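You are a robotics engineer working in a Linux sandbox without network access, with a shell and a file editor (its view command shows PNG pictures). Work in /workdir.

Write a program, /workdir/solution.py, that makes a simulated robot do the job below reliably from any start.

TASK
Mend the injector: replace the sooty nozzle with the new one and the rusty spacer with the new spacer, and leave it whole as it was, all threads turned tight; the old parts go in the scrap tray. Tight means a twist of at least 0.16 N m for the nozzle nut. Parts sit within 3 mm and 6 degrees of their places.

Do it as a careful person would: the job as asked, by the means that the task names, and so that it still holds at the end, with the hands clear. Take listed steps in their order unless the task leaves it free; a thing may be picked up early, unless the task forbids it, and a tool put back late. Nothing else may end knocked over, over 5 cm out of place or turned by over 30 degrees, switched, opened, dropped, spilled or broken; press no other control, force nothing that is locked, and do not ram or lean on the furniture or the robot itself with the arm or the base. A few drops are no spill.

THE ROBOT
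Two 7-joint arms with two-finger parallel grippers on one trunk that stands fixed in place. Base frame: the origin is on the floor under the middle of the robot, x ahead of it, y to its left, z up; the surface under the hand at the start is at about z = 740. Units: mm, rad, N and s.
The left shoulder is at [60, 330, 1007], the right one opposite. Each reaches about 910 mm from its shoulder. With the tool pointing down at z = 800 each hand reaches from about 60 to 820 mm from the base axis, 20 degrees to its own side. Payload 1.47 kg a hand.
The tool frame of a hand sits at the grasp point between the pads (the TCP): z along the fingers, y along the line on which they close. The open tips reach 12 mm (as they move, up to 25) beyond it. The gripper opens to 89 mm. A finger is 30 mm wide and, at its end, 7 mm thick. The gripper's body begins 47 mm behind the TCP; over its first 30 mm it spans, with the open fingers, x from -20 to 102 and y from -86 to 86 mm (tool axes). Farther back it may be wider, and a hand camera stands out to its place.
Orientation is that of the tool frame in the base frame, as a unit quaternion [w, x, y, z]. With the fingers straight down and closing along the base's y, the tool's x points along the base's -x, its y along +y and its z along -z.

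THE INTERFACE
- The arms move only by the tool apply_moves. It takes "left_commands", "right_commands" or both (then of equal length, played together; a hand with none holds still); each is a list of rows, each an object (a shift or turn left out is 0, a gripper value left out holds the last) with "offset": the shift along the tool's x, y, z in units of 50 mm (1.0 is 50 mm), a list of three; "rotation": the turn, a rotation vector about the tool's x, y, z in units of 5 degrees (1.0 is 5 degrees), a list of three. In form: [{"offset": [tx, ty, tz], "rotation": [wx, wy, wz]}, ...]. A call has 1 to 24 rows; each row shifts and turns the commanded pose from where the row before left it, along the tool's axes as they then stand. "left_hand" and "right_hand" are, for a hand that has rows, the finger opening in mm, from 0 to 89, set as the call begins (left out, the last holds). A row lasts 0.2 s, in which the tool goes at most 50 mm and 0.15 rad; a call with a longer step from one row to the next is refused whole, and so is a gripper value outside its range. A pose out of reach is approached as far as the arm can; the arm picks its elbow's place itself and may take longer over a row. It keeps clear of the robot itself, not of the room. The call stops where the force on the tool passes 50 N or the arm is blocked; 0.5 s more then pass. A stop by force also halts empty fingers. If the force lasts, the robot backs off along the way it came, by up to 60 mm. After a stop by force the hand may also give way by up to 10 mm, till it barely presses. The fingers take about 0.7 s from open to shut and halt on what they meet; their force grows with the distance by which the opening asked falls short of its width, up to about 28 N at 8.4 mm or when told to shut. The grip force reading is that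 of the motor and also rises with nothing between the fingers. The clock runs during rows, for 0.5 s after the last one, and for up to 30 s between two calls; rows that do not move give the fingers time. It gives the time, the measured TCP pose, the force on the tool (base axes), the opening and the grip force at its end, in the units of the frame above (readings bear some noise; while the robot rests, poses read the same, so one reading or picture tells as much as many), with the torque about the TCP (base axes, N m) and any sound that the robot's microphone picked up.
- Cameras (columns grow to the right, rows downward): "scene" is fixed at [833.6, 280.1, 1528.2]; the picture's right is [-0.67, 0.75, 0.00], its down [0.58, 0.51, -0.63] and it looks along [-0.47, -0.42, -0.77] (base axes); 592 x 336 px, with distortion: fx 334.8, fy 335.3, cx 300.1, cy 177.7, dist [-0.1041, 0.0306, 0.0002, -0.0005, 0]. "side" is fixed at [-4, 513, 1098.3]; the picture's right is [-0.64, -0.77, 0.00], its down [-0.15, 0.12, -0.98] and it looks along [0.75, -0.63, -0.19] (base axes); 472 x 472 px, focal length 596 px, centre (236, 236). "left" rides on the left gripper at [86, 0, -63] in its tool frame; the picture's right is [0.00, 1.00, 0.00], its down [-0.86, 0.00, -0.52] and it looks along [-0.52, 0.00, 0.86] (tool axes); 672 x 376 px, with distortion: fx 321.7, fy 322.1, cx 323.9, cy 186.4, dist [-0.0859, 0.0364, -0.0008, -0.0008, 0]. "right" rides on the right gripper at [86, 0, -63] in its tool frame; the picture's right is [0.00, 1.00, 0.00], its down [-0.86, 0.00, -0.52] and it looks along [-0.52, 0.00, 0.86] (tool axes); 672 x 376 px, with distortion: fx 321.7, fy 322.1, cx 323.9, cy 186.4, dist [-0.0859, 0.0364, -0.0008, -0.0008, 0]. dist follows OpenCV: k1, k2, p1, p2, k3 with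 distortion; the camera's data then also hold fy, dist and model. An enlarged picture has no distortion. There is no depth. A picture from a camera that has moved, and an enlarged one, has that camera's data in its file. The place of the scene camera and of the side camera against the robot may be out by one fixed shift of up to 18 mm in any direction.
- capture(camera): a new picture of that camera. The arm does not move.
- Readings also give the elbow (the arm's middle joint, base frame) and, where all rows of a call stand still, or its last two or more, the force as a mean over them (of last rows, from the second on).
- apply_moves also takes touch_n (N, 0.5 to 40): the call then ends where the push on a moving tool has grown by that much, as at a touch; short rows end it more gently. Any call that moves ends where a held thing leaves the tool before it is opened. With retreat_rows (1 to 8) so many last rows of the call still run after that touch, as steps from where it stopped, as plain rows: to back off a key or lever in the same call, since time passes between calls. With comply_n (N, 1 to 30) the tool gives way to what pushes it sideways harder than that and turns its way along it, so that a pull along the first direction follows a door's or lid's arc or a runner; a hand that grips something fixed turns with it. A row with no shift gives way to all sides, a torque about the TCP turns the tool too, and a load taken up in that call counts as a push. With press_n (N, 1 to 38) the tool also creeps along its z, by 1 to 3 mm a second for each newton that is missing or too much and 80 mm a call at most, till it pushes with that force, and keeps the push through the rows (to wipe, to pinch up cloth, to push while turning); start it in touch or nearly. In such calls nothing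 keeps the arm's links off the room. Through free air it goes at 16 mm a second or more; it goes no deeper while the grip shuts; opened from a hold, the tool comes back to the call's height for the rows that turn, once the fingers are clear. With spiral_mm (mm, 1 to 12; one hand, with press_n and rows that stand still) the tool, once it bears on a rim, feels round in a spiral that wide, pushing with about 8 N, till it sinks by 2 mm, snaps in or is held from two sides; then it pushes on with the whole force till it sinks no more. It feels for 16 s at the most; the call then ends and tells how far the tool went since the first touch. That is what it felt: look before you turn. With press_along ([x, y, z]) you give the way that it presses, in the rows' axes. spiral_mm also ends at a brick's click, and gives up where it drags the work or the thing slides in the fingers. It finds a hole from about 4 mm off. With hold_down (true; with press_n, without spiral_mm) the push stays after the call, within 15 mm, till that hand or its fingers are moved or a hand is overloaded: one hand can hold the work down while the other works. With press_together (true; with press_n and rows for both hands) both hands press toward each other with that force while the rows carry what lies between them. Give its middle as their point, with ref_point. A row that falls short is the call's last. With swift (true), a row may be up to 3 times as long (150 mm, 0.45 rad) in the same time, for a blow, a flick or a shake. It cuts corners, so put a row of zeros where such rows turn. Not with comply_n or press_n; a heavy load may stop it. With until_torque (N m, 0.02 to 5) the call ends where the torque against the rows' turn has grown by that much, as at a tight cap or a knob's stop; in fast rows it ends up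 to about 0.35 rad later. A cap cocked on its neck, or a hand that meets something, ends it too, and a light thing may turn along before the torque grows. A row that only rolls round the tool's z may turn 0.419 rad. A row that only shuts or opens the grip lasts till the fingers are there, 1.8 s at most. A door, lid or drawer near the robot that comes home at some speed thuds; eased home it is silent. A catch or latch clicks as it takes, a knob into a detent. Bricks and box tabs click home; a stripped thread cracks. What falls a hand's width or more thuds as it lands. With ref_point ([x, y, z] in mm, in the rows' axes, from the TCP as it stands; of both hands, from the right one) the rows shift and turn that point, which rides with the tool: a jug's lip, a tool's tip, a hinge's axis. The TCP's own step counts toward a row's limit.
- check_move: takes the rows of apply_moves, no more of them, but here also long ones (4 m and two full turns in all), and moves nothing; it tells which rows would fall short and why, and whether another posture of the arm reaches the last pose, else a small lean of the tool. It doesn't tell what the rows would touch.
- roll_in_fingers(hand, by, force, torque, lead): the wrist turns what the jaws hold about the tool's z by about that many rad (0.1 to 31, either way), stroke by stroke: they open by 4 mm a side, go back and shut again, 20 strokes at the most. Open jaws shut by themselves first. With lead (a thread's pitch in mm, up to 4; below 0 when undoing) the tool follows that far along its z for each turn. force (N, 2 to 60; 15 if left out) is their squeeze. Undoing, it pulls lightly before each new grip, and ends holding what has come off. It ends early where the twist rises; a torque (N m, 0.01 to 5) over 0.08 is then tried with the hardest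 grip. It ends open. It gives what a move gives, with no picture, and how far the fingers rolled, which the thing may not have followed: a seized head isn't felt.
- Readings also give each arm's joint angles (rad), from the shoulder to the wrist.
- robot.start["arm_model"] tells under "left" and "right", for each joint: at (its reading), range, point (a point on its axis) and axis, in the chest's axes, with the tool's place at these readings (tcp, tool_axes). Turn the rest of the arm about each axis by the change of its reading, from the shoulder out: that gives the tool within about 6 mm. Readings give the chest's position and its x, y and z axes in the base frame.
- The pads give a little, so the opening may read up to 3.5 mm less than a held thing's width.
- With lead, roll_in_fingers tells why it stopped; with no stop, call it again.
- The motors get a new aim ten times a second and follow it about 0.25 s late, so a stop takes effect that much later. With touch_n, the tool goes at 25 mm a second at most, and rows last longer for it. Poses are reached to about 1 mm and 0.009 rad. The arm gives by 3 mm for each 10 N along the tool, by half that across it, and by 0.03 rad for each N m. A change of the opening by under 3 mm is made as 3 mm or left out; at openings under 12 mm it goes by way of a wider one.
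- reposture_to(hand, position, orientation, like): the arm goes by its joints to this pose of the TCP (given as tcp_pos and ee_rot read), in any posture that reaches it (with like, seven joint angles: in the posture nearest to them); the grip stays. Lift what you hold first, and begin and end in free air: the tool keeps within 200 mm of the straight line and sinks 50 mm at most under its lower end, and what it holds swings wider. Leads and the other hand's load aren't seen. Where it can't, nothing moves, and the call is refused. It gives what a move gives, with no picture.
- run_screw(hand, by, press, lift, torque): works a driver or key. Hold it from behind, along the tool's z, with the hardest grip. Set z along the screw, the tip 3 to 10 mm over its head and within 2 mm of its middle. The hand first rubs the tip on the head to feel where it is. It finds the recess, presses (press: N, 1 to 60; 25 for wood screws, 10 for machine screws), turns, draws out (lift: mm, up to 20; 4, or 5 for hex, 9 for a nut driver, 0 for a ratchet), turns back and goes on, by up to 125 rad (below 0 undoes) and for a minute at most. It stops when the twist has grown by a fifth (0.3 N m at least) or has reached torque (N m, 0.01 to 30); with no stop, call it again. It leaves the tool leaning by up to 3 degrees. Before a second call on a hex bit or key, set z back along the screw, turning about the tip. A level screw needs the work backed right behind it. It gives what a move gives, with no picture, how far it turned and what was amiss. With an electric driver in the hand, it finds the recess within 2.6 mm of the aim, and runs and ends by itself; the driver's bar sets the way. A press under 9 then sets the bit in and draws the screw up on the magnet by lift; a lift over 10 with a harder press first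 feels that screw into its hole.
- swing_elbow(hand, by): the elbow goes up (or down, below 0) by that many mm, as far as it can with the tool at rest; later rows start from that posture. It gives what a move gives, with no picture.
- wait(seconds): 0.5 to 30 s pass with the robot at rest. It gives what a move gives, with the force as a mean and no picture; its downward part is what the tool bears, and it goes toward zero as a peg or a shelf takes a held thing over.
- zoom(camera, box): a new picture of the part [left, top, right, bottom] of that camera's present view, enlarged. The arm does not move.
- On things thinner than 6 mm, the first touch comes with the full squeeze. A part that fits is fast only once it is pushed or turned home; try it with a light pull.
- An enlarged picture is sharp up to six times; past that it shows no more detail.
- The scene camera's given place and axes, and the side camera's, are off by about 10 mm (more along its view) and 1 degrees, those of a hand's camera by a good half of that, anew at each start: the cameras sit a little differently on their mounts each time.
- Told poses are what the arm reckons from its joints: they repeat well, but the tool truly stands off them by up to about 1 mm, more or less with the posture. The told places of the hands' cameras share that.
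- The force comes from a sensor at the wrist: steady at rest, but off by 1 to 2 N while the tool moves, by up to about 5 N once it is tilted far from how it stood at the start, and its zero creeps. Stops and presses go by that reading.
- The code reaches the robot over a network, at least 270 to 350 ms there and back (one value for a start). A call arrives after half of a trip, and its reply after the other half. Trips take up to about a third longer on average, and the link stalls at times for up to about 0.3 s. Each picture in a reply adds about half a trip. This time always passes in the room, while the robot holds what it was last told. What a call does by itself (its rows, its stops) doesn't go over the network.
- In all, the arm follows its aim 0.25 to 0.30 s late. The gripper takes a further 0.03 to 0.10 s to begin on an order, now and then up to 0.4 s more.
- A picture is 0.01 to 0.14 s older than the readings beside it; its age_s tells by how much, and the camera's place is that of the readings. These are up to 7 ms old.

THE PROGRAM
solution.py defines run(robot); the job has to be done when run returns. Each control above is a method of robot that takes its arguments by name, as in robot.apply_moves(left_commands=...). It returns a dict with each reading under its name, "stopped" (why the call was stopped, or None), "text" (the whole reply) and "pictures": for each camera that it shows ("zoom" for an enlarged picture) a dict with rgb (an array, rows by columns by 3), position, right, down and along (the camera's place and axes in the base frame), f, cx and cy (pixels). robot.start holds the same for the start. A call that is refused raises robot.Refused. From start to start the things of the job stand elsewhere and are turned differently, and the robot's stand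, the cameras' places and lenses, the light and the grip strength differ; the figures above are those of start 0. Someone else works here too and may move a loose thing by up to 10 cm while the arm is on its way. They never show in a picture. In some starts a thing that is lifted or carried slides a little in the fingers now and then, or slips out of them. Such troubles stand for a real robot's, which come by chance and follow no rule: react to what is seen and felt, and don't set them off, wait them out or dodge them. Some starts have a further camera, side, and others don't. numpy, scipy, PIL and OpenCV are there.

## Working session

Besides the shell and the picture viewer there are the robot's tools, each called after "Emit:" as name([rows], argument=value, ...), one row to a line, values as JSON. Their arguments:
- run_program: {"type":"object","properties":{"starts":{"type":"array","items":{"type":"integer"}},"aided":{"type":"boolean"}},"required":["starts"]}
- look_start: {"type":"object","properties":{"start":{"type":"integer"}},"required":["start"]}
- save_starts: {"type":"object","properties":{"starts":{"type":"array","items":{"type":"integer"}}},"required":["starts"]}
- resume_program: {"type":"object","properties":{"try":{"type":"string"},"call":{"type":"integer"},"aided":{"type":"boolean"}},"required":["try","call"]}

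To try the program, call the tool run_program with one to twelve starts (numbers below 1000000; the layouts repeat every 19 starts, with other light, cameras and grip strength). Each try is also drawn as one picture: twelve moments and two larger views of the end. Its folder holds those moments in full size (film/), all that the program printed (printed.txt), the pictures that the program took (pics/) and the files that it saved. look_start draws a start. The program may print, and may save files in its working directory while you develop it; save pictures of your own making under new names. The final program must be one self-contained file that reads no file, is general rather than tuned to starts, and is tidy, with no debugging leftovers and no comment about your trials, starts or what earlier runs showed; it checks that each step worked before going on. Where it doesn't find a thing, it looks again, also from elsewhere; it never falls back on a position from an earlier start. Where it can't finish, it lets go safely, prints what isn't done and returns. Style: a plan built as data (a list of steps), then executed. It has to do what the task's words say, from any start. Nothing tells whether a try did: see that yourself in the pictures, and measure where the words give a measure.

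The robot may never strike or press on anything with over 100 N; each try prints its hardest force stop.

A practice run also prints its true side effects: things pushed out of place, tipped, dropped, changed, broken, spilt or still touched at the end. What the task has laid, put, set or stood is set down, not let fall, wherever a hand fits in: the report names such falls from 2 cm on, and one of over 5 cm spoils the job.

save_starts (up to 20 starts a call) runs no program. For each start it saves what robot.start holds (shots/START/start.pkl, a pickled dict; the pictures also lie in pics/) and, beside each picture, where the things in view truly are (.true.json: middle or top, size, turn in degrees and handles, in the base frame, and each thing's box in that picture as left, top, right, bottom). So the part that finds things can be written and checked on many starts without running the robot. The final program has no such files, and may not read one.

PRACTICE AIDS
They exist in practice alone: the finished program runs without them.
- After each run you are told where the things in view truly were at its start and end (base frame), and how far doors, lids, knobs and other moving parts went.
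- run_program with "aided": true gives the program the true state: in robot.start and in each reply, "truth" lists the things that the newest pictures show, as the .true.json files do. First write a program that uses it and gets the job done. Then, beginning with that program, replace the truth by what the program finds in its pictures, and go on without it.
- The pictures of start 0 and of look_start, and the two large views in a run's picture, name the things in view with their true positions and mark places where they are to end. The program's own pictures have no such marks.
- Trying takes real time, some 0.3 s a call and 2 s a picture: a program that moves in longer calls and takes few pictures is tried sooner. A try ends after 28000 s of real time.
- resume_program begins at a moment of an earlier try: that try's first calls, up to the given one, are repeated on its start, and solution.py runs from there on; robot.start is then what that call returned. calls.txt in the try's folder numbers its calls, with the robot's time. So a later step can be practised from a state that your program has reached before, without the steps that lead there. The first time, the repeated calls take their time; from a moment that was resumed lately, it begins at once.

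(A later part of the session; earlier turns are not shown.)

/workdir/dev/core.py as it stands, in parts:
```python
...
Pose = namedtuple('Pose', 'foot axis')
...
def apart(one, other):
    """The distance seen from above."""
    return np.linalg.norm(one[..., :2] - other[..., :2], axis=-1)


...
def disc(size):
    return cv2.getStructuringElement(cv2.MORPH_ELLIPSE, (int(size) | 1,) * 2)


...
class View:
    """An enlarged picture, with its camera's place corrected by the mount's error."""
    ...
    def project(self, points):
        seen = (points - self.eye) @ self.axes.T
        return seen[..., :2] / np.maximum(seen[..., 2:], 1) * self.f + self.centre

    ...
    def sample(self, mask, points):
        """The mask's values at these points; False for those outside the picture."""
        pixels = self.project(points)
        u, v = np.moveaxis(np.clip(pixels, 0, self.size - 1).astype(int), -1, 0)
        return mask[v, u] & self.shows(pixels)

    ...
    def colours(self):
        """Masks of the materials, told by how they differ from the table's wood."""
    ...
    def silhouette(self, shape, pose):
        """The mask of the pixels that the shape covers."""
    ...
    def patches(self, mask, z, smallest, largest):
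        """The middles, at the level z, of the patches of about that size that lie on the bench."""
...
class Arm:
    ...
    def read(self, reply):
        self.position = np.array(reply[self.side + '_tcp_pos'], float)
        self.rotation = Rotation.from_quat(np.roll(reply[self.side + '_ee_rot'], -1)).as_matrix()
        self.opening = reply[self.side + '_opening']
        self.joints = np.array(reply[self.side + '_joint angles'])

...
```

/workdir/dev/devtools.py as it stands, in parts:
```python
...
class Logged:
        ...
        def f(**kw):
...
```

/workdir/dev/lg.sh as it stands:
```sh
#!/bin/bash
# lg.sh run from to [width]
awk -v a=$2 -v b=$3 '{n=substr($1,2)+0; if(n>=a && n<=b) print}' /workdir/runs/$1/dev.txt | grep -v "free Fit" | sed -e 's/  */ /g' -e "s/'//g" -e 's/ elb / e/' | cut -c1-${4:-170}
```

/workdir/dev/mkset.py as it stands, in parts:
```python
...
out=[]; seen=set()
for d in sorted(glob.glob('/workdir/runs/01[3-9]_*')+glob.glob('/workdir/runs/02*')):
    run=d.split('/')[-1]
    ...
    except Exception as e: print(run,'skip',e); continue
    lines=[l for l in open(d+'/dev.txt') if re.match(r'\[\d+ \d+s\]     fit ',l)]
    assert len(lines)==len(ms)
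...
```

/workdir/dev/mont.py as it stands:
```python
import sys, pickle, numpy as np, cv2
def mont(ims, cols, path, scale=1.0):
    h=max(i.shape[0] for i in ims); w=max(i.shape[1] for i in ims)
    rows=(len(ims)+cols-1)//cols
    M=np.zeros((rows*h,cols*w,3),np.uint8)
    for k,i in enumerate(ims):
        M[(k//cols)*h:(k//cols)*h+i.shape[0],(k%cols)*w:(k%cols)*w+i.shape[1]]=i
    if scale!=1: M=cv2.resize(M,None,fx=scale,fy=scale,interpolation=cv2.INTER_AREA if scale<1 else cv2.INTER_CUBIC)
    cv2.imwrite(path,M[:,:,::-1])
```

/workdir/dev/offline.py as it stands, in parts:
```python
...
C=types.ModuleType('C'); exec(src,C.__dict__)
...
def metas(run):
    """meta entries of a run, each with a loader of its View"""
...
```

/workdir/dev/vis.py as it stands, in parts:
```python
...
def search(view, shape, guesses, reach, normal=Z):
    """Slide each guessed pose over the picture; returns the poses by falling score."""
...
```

View /workdir/view/a.png

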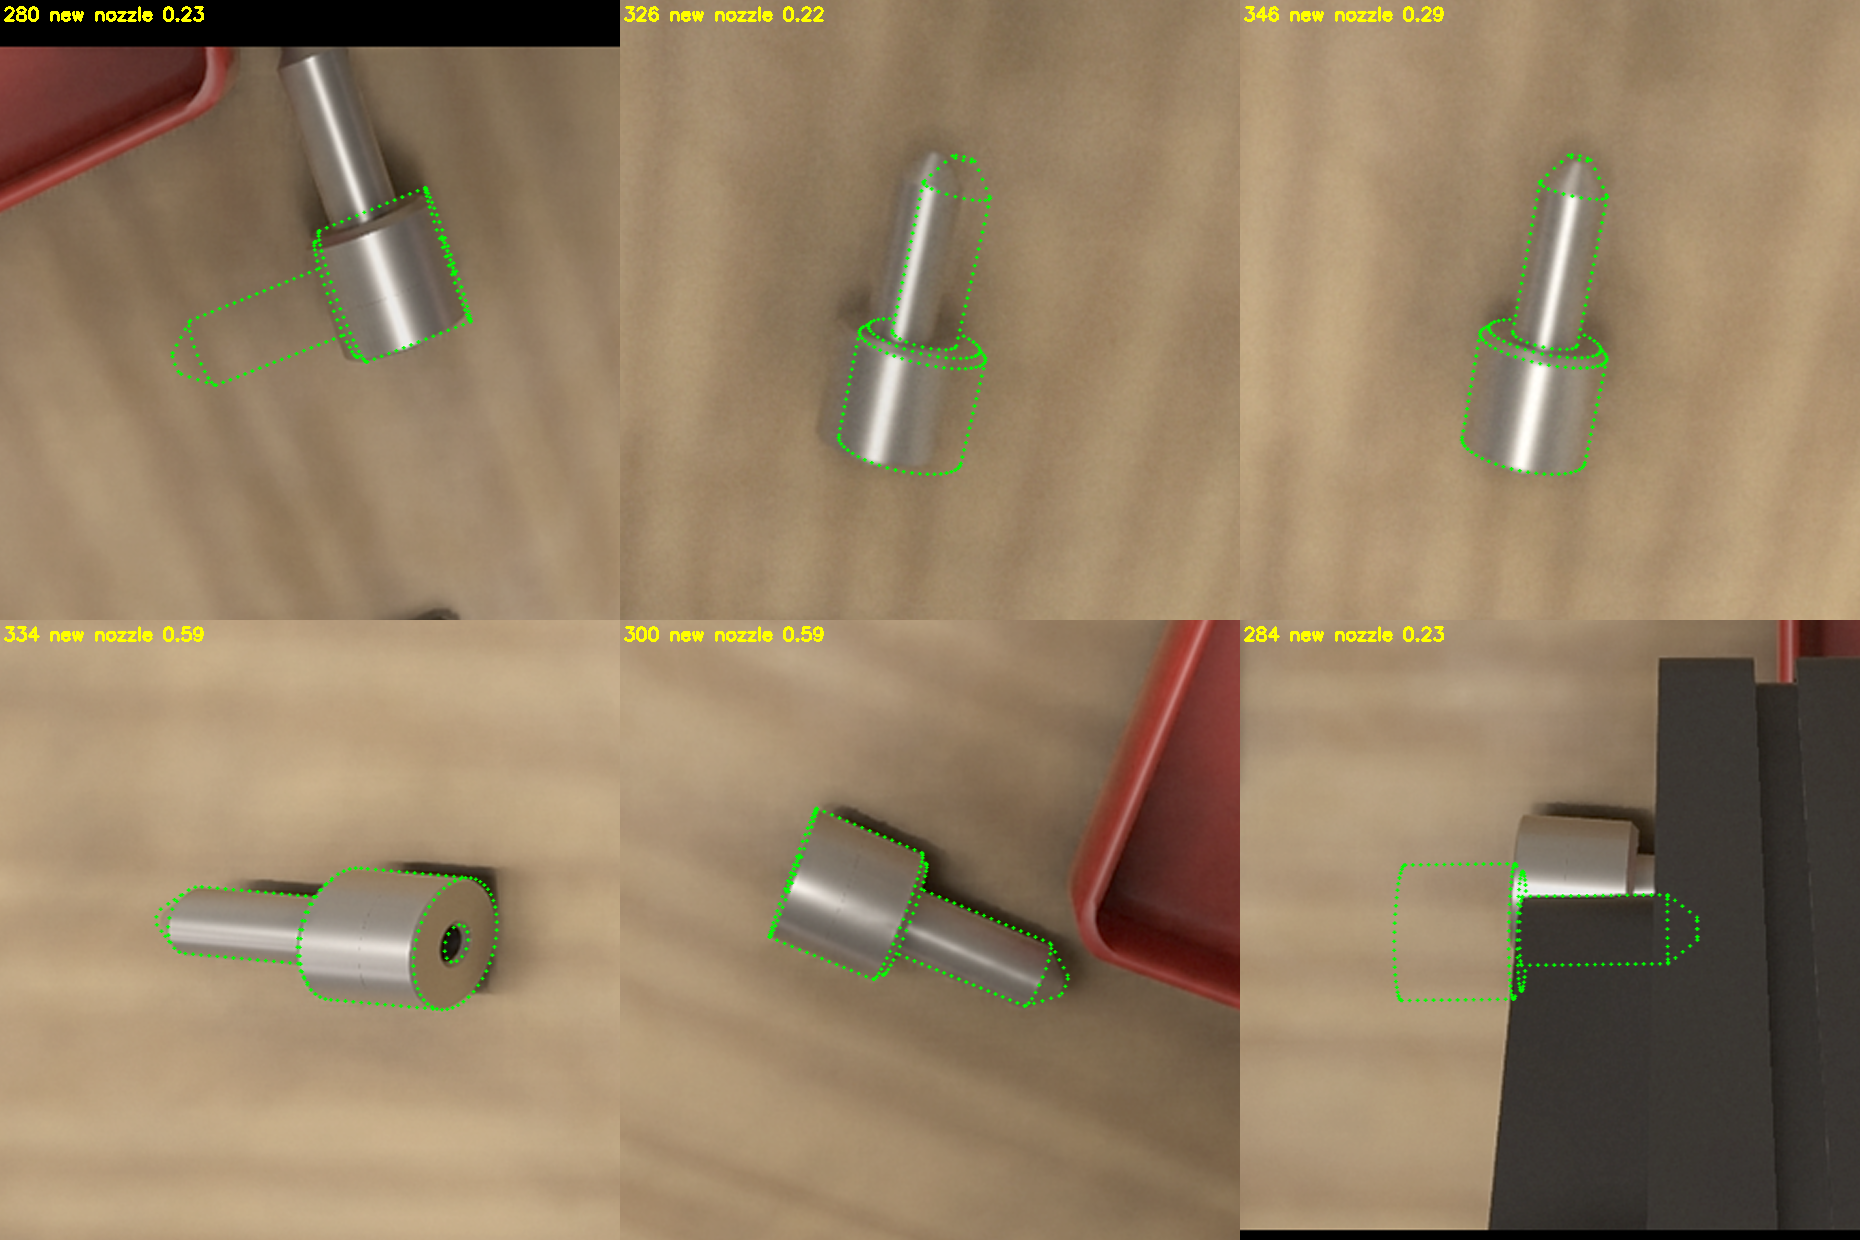

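```bash
cd /workdir && dev/lg.sh 021_start8 112 215 150 | grep -v " repos \|colour"
```

```text
[112 358s] l roll_ {by: -31, lead: -1.5, force: 40} [574.5, -30.2, 877.2] F [0.1, -0.5, -1.9] o 33.6 e179.0 [fingers rolled: -6.283, strokes: 3, stopp
[113 361s] l apply {touch_n: 10} [574.2, -30.4, 898.3] F [0.2, -0.2, -2.3] o 33.6 e182.0 []
[114 361s] fit in hand 0.69 [574.52 -31.39 878.73] [-0. 0. 1.] 
[114 361s] in hand: moved [-0.7 -0.05 0.97] axis [ 0. 0.01 -1. ] score 0.69
[114 361s] spot [655.26 97.83 739.6 ] 0.0 0.0
[114 361s] carry nut [654.41 97.41 783.29] 0.0 0.0 [224, 224, 218, 188, 152, 116, 80, 63, 63, 63, 63]
[115 364s] l apply {touch_n: 10} [574.0, -30.2, 947.9] F [0.1, -0.1, -0.2] o 0.0 e188.1 [stopped in row 11 (left hand): the held thing left the tool; 
[116 366s] l apply {} [574.1, -30.3, 947.9] F [-0.1, -0.1, 0.0] o 0.0 e188.1 []
[117 369s] l wait {seconds: 2} [574.1, -30.3, 947.9] F [-0.1, -0.2, -0.1] o 0.0 e188.1 []
[118 371s] l apply {} [574.0, -30.6, 968.3] F [-0.3, -0.2, 0.0] o 0.0 e190.0 []
[119 372s] l apply {} [574.0, -30.5, 1002.0] F [0.0, 0.3, 0.2] o 0.0 e192.2 []
[120 374s] l apply {left_hand: 60} [573.9, -30.7, 1002.1] F [0.0, 0.0, -0.1] o 60.0 e192.2 []
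[122 380s] l apply {} [574.3, -30.7, 949.6] F [-0.2, -0.2, 0.0] o 60.0 e216.0 []
[123 380s] fit on injector: nut 0.68 [574.43 -30.84 854.68] [0. 0. 1.] TRUE [575.0, -30.0, 855.0] 0
[124 382s] l apply {} [574.5, -30.7, 969.7] F [-0.2, -0.2, 0.0] o 60.0 e217.0 []
[125 384s] l apply {} [574.4, -31.0, 1001.5] F [-0.4, -0.1, -0.2] o 60.0 e216.1 []
[127 386s] l apply {left_hand: np.float64(48.8)} [574.4, -31.0, 1001.9] F [-0.3, -0.3, 0.0] o 49.2 e216.1 []
[128 392s] l apply {touch_n: 4} [574.7, -30.9, 884.0] F [-0.1, -0.7, 0.0] o 49.2 e212.0 []
[129 393s] l apply {touch_n: 4} [574.5, -30.5, 869.4] F [-0.2, -0.5, -0.1] o 49.2 e210.0 []
[130 463s] l roll_ {by: -31, lead: -1.5, force: 40} [575.5, -31.1, 871.6] F [0.0, -0.2, 0.0] o 52.0 e215.0 [fingers rolled: -8.552, strokes: 7]
[131 472s] l roll_ {by: -31, lead: -1.5, force: 40} [573.4, -29.7, 876.3] F [-0.3, 0.1, -2.2] o 34.4 e173.1 [fingers rolled: -2.793, strokes: 2, stopp
[132 474s] l apply {touch_n: 10} [573.5, -29.6, 897.2] F [-0.4, 0.0, -1.6] o 34.4 e176.0 []
[133 474s] fit in hand 0.66 [574.83 -31.74 878.65] [ 0.01 -0.01 1. ] 
[133 474s] in hand: moved [-0.58 -0.58 0.85] axis [-0.01 -0. -1. ] score 0.66
[133 474s] spot [655.26 97.83 739.6 ] 0.0 -0.0
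[133 474s] carry nut [655.89 96.9 782.36] 0.0 -0.0 [223, 223, 223, 193, 157, 121, 85, 62, 62, 62, 62]
[134 479s] l apply {touch_n: 10} [574.0, -29.8, 965.0] F [0.0, -0.1, -1.8] o 34.4 e184.9 []
[135 482s] l apply {touch_n: 10} [586.3, -10.7, 964.9] F [0.2, -0.3, -1.8] o 34.4 e195.1 []
[135 482s] TEST DROP nut [ 11. 19. 182.]
[136 483s] l apply {left_hand: np.float64(42.8)} [591.7, -2.8, 958.9] F [-0.1, -0.5, -0.1] o 43.2 e200.0 [heard: thud, thud]
[137 486s] l wait {seconds: 2} [591.7, -2.7, 958.8] F [0.0, -0.4, -0.1] o 43.2 e200.0 []
[138 488s] l apply {} [591.7, -2.4, 980.4] F [0.0, -0.3, 0.2] o 43.2 e200.9 []
[139 489s] l apply {} [591.4, -2.4, 1002.8] F [-0.1, -0.2, -0.2] o 43.2 e202.1 []
[140 491s] l apply {left_hand: 60} [591.9, -2.4, 1003.4] F [-0.1, 0.1, -0.1] o 60.0 e202.0 []
[142 496s] l apply {} [574.3, -30.8, 949.0] F [0.1, -0.2, 0.2] o 60.0 e216.0 []
[143 496s] stacked 0.2440152603142015 caught Fit(score=np.float64(0.1575551560793162), foot=array([572.4 , -31.44, 848.68]), axis=array([ 0.26, -0.2 ,
[143 496s] fit on injector: nut 0.24 [573.6 -30.66 847.82] [0.01 0. 1. ] TRUE [760.0, 37.0, 758.0] 90
[144 499s] l apply {} [574.5, -30.5, 968.9] F [0.2, -0.3, 0.1] o 60.0 e216.9 []
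[145 500s] l apply {} [574.3, -30.6, 1002.4] F [0.1, -0.3, 0.0] o 60.0 e216.9 []
[147 505s] l apply {} [574.8, -31.0, 949.7] F [0.0, 0.0, 0.0] o 60.0 e216.2 []
[148 505s] stacked 0.23490959395407024 caught Fit(score=np.float64(0.1703446591784746), foot=array([570.54, -28.2 , 824.71]), axis=array([-0.15, -0.09
[148 505s] fit on injector: nut 0.23 [575.28 -30.76 847.94] [-0. 0. 1.] TRUE [760.0, 37.0, 758.0] 90
[149 508s] l apply {} [574.8, -30.8, 969.6] F [0.0, -0.1, -0.4] o 60.0 e216.9 []
[150 509s] l apply {} [574.5, -30.5, 1001.7] F [0.3, 0.1, 0.0] o 60.0 e216.9 []
[152 516s] l apply {} [574.5, -30.9, 949.2] F [0.1, -0.3, 0.1] o 60.0 e211.0 []
[153 516s] stacked 0.22564060098910776 caught Fit(score=np.float64(0.1359207596907396), foot=array([570.09, -27.71, 827.47]), axis=array([0.03, 0.14, 
[153 516s] fit on injector: nut 0.23 [574.61 -31.28 848.45] [0. 0.01 1. ] TRUE [760.0, 37.0, 758.0] 90
[154 519s] l apply {} [574.5, -31.0, 969.2] F [0.1, -0.1, -0.3] o 60.0 e212.0 []
[155 520s] l apply {} [574.2, -30.8, 1001.4] F [0.0, -0.3, -0.4] o 60.0 e212.1 []
[160 529s] r apply {right_hand: 60} [439.4, -300.6, 1129.9] F [-0.2, -0.1, 0.1] o 60.0 e-327.1 []
[164 537s] r apply {} [575.6, -30.1, 949.7] F [-0.1, 0.2, 0.2] o 60.0 e-243.0 []
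[165 537s] stacked 0.2055948844560268 caught Fit(score=np.float64(0.1579043362379306), foot=array([573.64, -30.19, 848.11]), axis=array([0.28, 0.17, 0
[165 537s] fit on injector: nut 0.21 [575.67 -29.85 854.87] [0.01 0. 1. ] TRUE [760.0, 37.0, 758.0] 90
[166 540s] r apply {} [575.7, -30.4, 970.7] F [0.1, 0.1, -0.2] o 60.0 e-245.0 []
[167 542s] r apply {} [575.4, -30.4, 1001.3] F [0.2, 0.2, -0.2] o 60.0 e-246.0 []
[169 547s] r apply {} [575.1, -29.9, 949.8] F [0.0, 0.0, 0.2] o 60.0 e-242.0 []
[170 547s] stacked 0.2750350224597426 caught Fit(score=np.float64(0.19480154405690384), foot=array([570.89, -32.5 , 824.58]), axis=array([ 0.01, -0.17
[170 547s] fit on injector: nut 0.28 [575.21 -29.65 847.96] [ 0. -0.01 1. ] TRUE [760.0, 37.0, 758.0] 90
[171 550s] r apply {} [575.0, -29.8, 970.0] F [-0.2, 0.2, -0.1] o 60.0 e-243.9 []
[172 551s] r apply {} [575.0, -29.8, 1001.8] F [-0.2, -0.3, -0.2] o 60.0 e-245.0 []
[174 558s] r apply {} [574.9, -29.8, 949.9] F [-0.2, 0.3, 0.4] o 60.0 e-244.1 []
[175 558s] stacked 0.20996747123533593 caught Fit(score=np.float64(0.15722788438404303), foot=array([570.87, -33.43, 832.42]), axis=array([-0.21, 0.19
[175 558s] fit on injector: nut 0.21 [575.22 -29.78 854.28] [0. 0. 1.] TRUE [760.0, 37.0, 758.0] 90
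[176 561s] r apply {} [575.0, -29.8, 970.7] F [0.1, 0.1, -0.3] o 60.0 e-245.8 []
[177 562s] r apply {} [575.8, -30.5, 1001.4] F [-0.2, 0.1, -0.3] o 60.0 e-246.9 []
[179 565s] fit nut 0.44 [556.2 -0.45 757. ] [-0.01 -1. 0. ] TRUE [760.0, 37.0, 758.0] 90
[180 567s] r apply {right_hand: 0} [586.7, -11.1, 1002.1] F [-0.1, 0.3, 0.0] o 0.0 e-230.9 []
[183 571s] tray [ 604.67 -247.03 743.6 ] (119.32913208007812, 150.5095672607422) 89.93785095214844
[184 571s] fit nut 0.44 [591.67 1.8 757. ] [ 1. -0.01 0. ] TRUE [760.0, 37.0, 758.0] 90
[188 576s] fit nut 0.23 [694.21 318.97 765.1 ] [ 0. 0. -1.] TRUE [760.0, 37.0, 758.0] 90
[189 576s] fit nut 0.20 [609.19 338.74 757. ] [-0.11 -0.99 0. ] TRUE [760.0, 37.0, 758.0] 90
[193 582s] fit nut 0.16 [714.72 338.31 757. ] [-1. -0.05 0. ] TRUE [760.0, 37.0, 758.0] 90
[194 582s] fit nut 0.19 [612.46 322.94 757. ] [0.95 0.31 0. ] TRUE [760.0, 37.0, 758.0] 90
[197 586s] fit nut 0.14 [709.89 323.09 757. ] [-0.95 0.3 0. ] TRUE [760.0, 37.0, 758.0] 90
[198 586s] fit nut 0.27 [617.2 331.55 757. ] [ 0.99 -0.11 0. ] TRUE [760.0, 37.0, 758.0] 90
[202 596s] r apply {right_hand: 60} [644.6, -290.6, 1042.1] F [0.0, 0.3, 0.0] o 60.0 e-325.9 []
[205 601s] r apply {} [575.0, -30.3, 949.5] F [-0.1, 0.2, 0.1] o 60.0 e-244.0 []
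[206 601s] stacked 0.20513992402062808 caught Fit(score=np.float64(0.1510216982815269), foot=array([575.37, -32.35, 847.93]), axis=array([0.29, 0.14, 
[206 601s] fit on injector: nut 0.21 [575.45 -30.11 854.12] [ 0.01 -0. 1. ] TRUE [760.0, 37.0, 758.0] 90
[207 604s] r apply {} [575.0, -30.3, 969.9] F [-0.3, 0.3, -0.1] o 60.0 e-245.1 []
[208 605s] r apply {} [575.5, -30.0, 1002.2] F [0.0, 0.4, 0.0] o 60.0 e-246.1 []
[210 610s] r apply {} [575.3, -30.2, 949.4] F [-0.4, 0.2, 0.1] o 60.0 e-242.9 []
[211 610s] stacked 0.2633386986548268 caught Fit(score=np.float64(0.21019332394016252), foot=array([583.27, -28.64, 824.98]), axis=array([-0.02, -0.33
[211 610s] fit on injector: nut 0.26 [575.12 -29.46 847.55] [ 0. -0.01 1. ] TRUE [760.0, 37.0, 758.0] 90
[212 613s] r apply {} [575.2, -30.3, 969.5] F [-0.2, 0.4, -0.4] o 60.0 e-243.9 []
[213 614s] r apply {} [575.2, -30.4, 1001.2] F [0.2, 0.2, -0.2] o 60.0 e-245.0 []
[215 621s] r apply {} [575.2, -30.1, 949.2] F [-0.1, 0.0, 0.1] o 60.0 e-244.2 []
```

View /workdir/runs/021_start8/film.png

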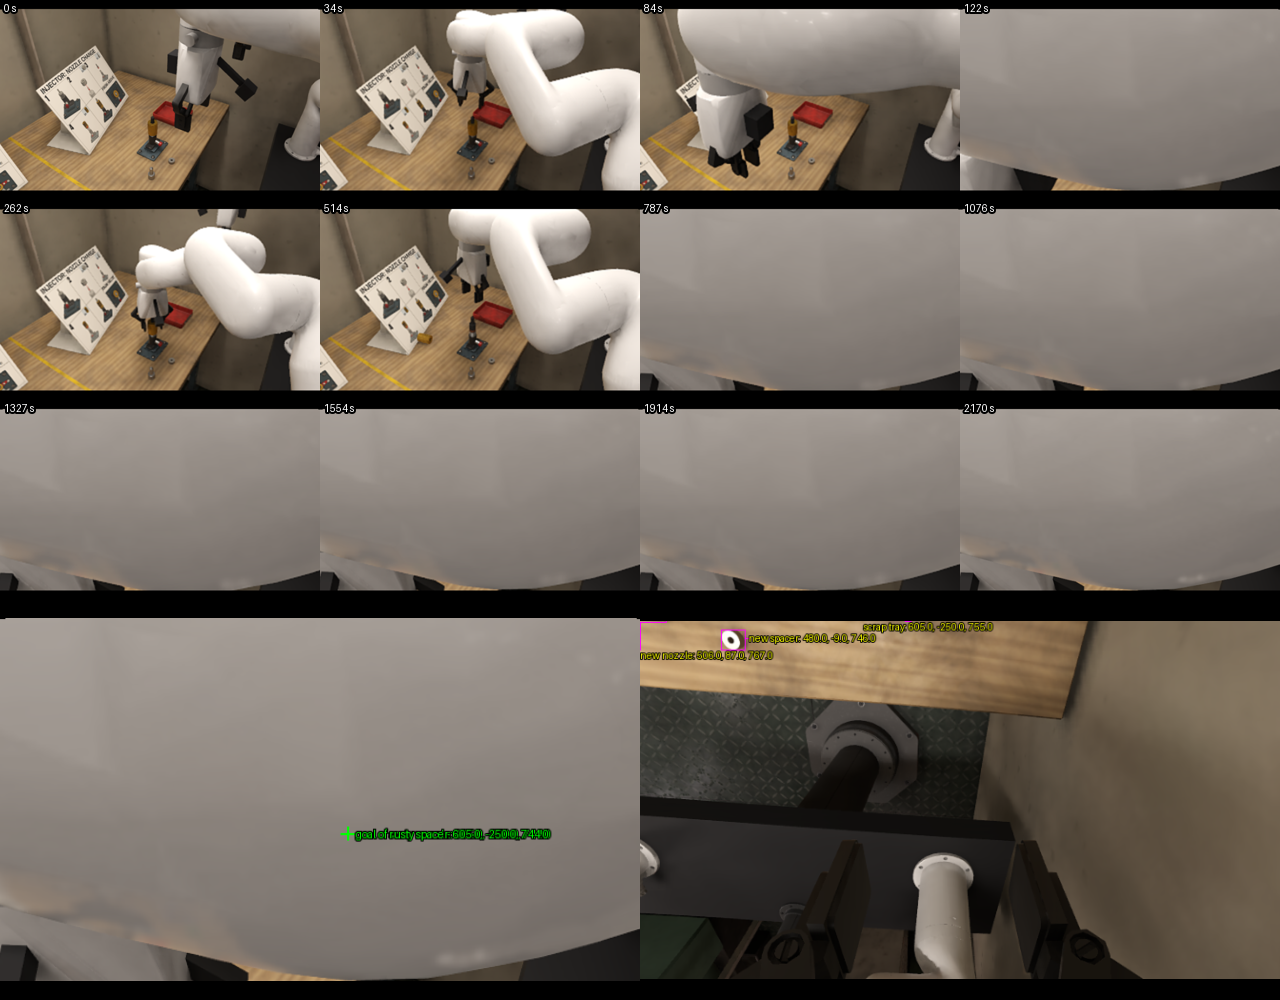

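```bash
cd /workdir/dev && cat > t_wide.py <<'E'
# usage: t_wide.py run n,n,n colour : wide pictures with their masks
from offline import *
from mont import mont
run=sys.argv[1]; d=f'/workdir/runs/{run}'
zooms=[int(l.split()[0]) for l in open(d+'/calls.txt') if l.split()[-1]=='zoom']
files=sorted(glob.glob(d+'/pics/*_zoom.png'),key=lambda f:int(f.split('/')[-1].split('_')[0])); fm=dict(zip(zooms,files))
ms=metas(run); ims=[]
for n in map(int,sys.argv[2].split(',')):
    near=min(ms,key=lambda m:abs(m['n']-n-1))
    j=json.load(open(fm[n][:-3]+'json')); pic={k:np.array(v) if isinstance(v,list) else v for k,v in j.items()}
    pic['rgb']=np.ascontiguousarray(cv2.imread(fm[n])[:,:,::-1]); v=C.View(pic,np.zeros(6),near['wood'])
    ims+=[pic['rgb'],(np.dstack([v.colours[sys.argv[3]],v.colours['paper'],v.colours['bench']])*255).astype(np.uint8)]
print(ims[0].shape)
mont(ims,2,'/workdir/view/a.png',min(1,950/ims[0].shape[1]))
E
grep zoom ../runs/021_start8/calls.txt | awk '$1>180 && $1<203 {printf "%s ",$1}'; python t_wide.py 021_start8 183,187,192 brass
```

```text
183 184 187 188 189 192 193 194 196 197 198 201 (378, 672, 3)
```

View /workdir/view/a.png

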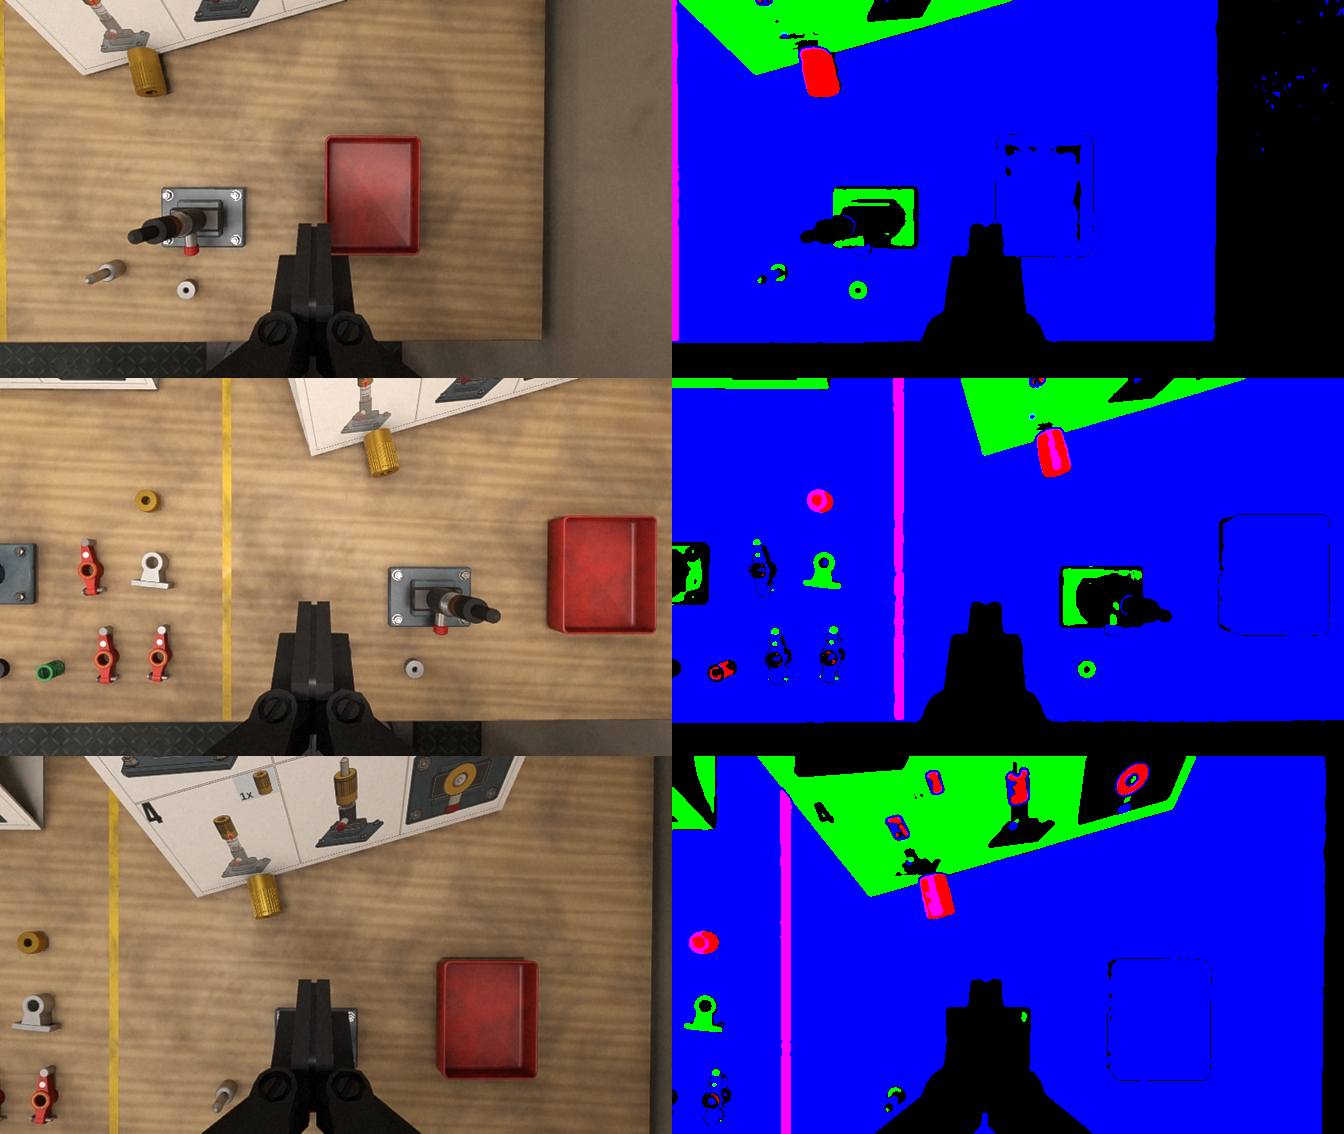

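```bash
cd /workdir/dev && cat > t_cand.py <<'E'
from offline import *
from mont import mont
import re,collections
cnt=collections.Counter(); ims=[]
for d in sorted(glob.glob('/workdir/runs/01[6-9]_*')+glob.glob('/workdir/runs/02*')):
    run=d.split('/')[-1]
    try: ms=metas(run)
    except Exception as e: continue
    log=open(d+'/dev.txt').read(); mm=re.findall(r'mount \[[^\]]*\] \[[^\]]*\] \[\s*([-\d.]+)\s+([-\d.]+)\s*\]',log)
    if not mm: continue
    o=np.array([*map(float,mm[-1]),740])
    zooms=[int(l.split()[0]) for l in open(d+'/calls.txt') if l.split()[-1]=='zoom']
    files=sorted(glob.glob(d+'/pics/*_zoom.png'),key=lambda f:int(f.split('/')[-1].split('_')[0])); k=0
    n0=int(re.search(r'\[(\d+) \d+s\] STEP the tray and',log).group(1))
    for n,f in zip(zooms,files):
        j=json.load(open(f[:-3]+'json'))
        if n<n0 or j['f']>400 or j['along'][2]>-0.98: continue
        k+=1
        if k>4: break
        near=min(ms,key=lambda m:abs(m['n']-n-1))
        pic={a:np.array(v) if isinstance(v,list) else v for a,v in j.items()}
        pic['rgb']=np.ascontiguousarray(cv2.imread(f)[:,:,::-1]); v=C.View(pic,np.zeros(6),near['wood'])
        hidden=v.silhouette(C.COLUMN,C.Pose(o,C.Z)); cnt['views']+=1
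        for colour in ('brass','steel'):
            t,b=v.colours[colour],v.colours['paper']
            op=lambda m,s: cv2.morphologyEx(np.uint8(m),cv2.MORPH_OPEN,C.disc(s))
            A=[p for p in v.patches(op(t|b,13) if colour=='brass' else t,755,7,80) if 45<C.apart(p,o)<460 and not v.sample(hidden,p)]
            B=[p for p in v.patches(op(t&~b,13 if colour=='brass' else 5),755,7,80) if 100<C.apart(p,o)<460 and not v.sample(hidden,p) and all(C.apart(p,q)>25 for q in A)]
            cnt[colour,'A']+=len(A); cnt[colour,'B']+=len(B)
            for p in B:
                u,w=v.project(p).astype(int); im=np.pad(pic['rgb'],((50,50),(50,50),(0,0)))[w:w+100,u:u+100]
                if im.shape[:2]==(100,100): im=cv2.resize(im,(200,200)); cv2.putText(im,run+' '+colour,(2,12),0,0.4,(255,0,0),1); ims.append(im)
print(cnt); mont(ims[:54],9,'/workdir/view/a.png',1)
E
python t_cand.py
```

```text
Counter({('steel', 'A'): 522, ('brass', 'A'): 209, 'views': 109, ('steel', 'B'): 55, ('brass', 'B'): 3})
```

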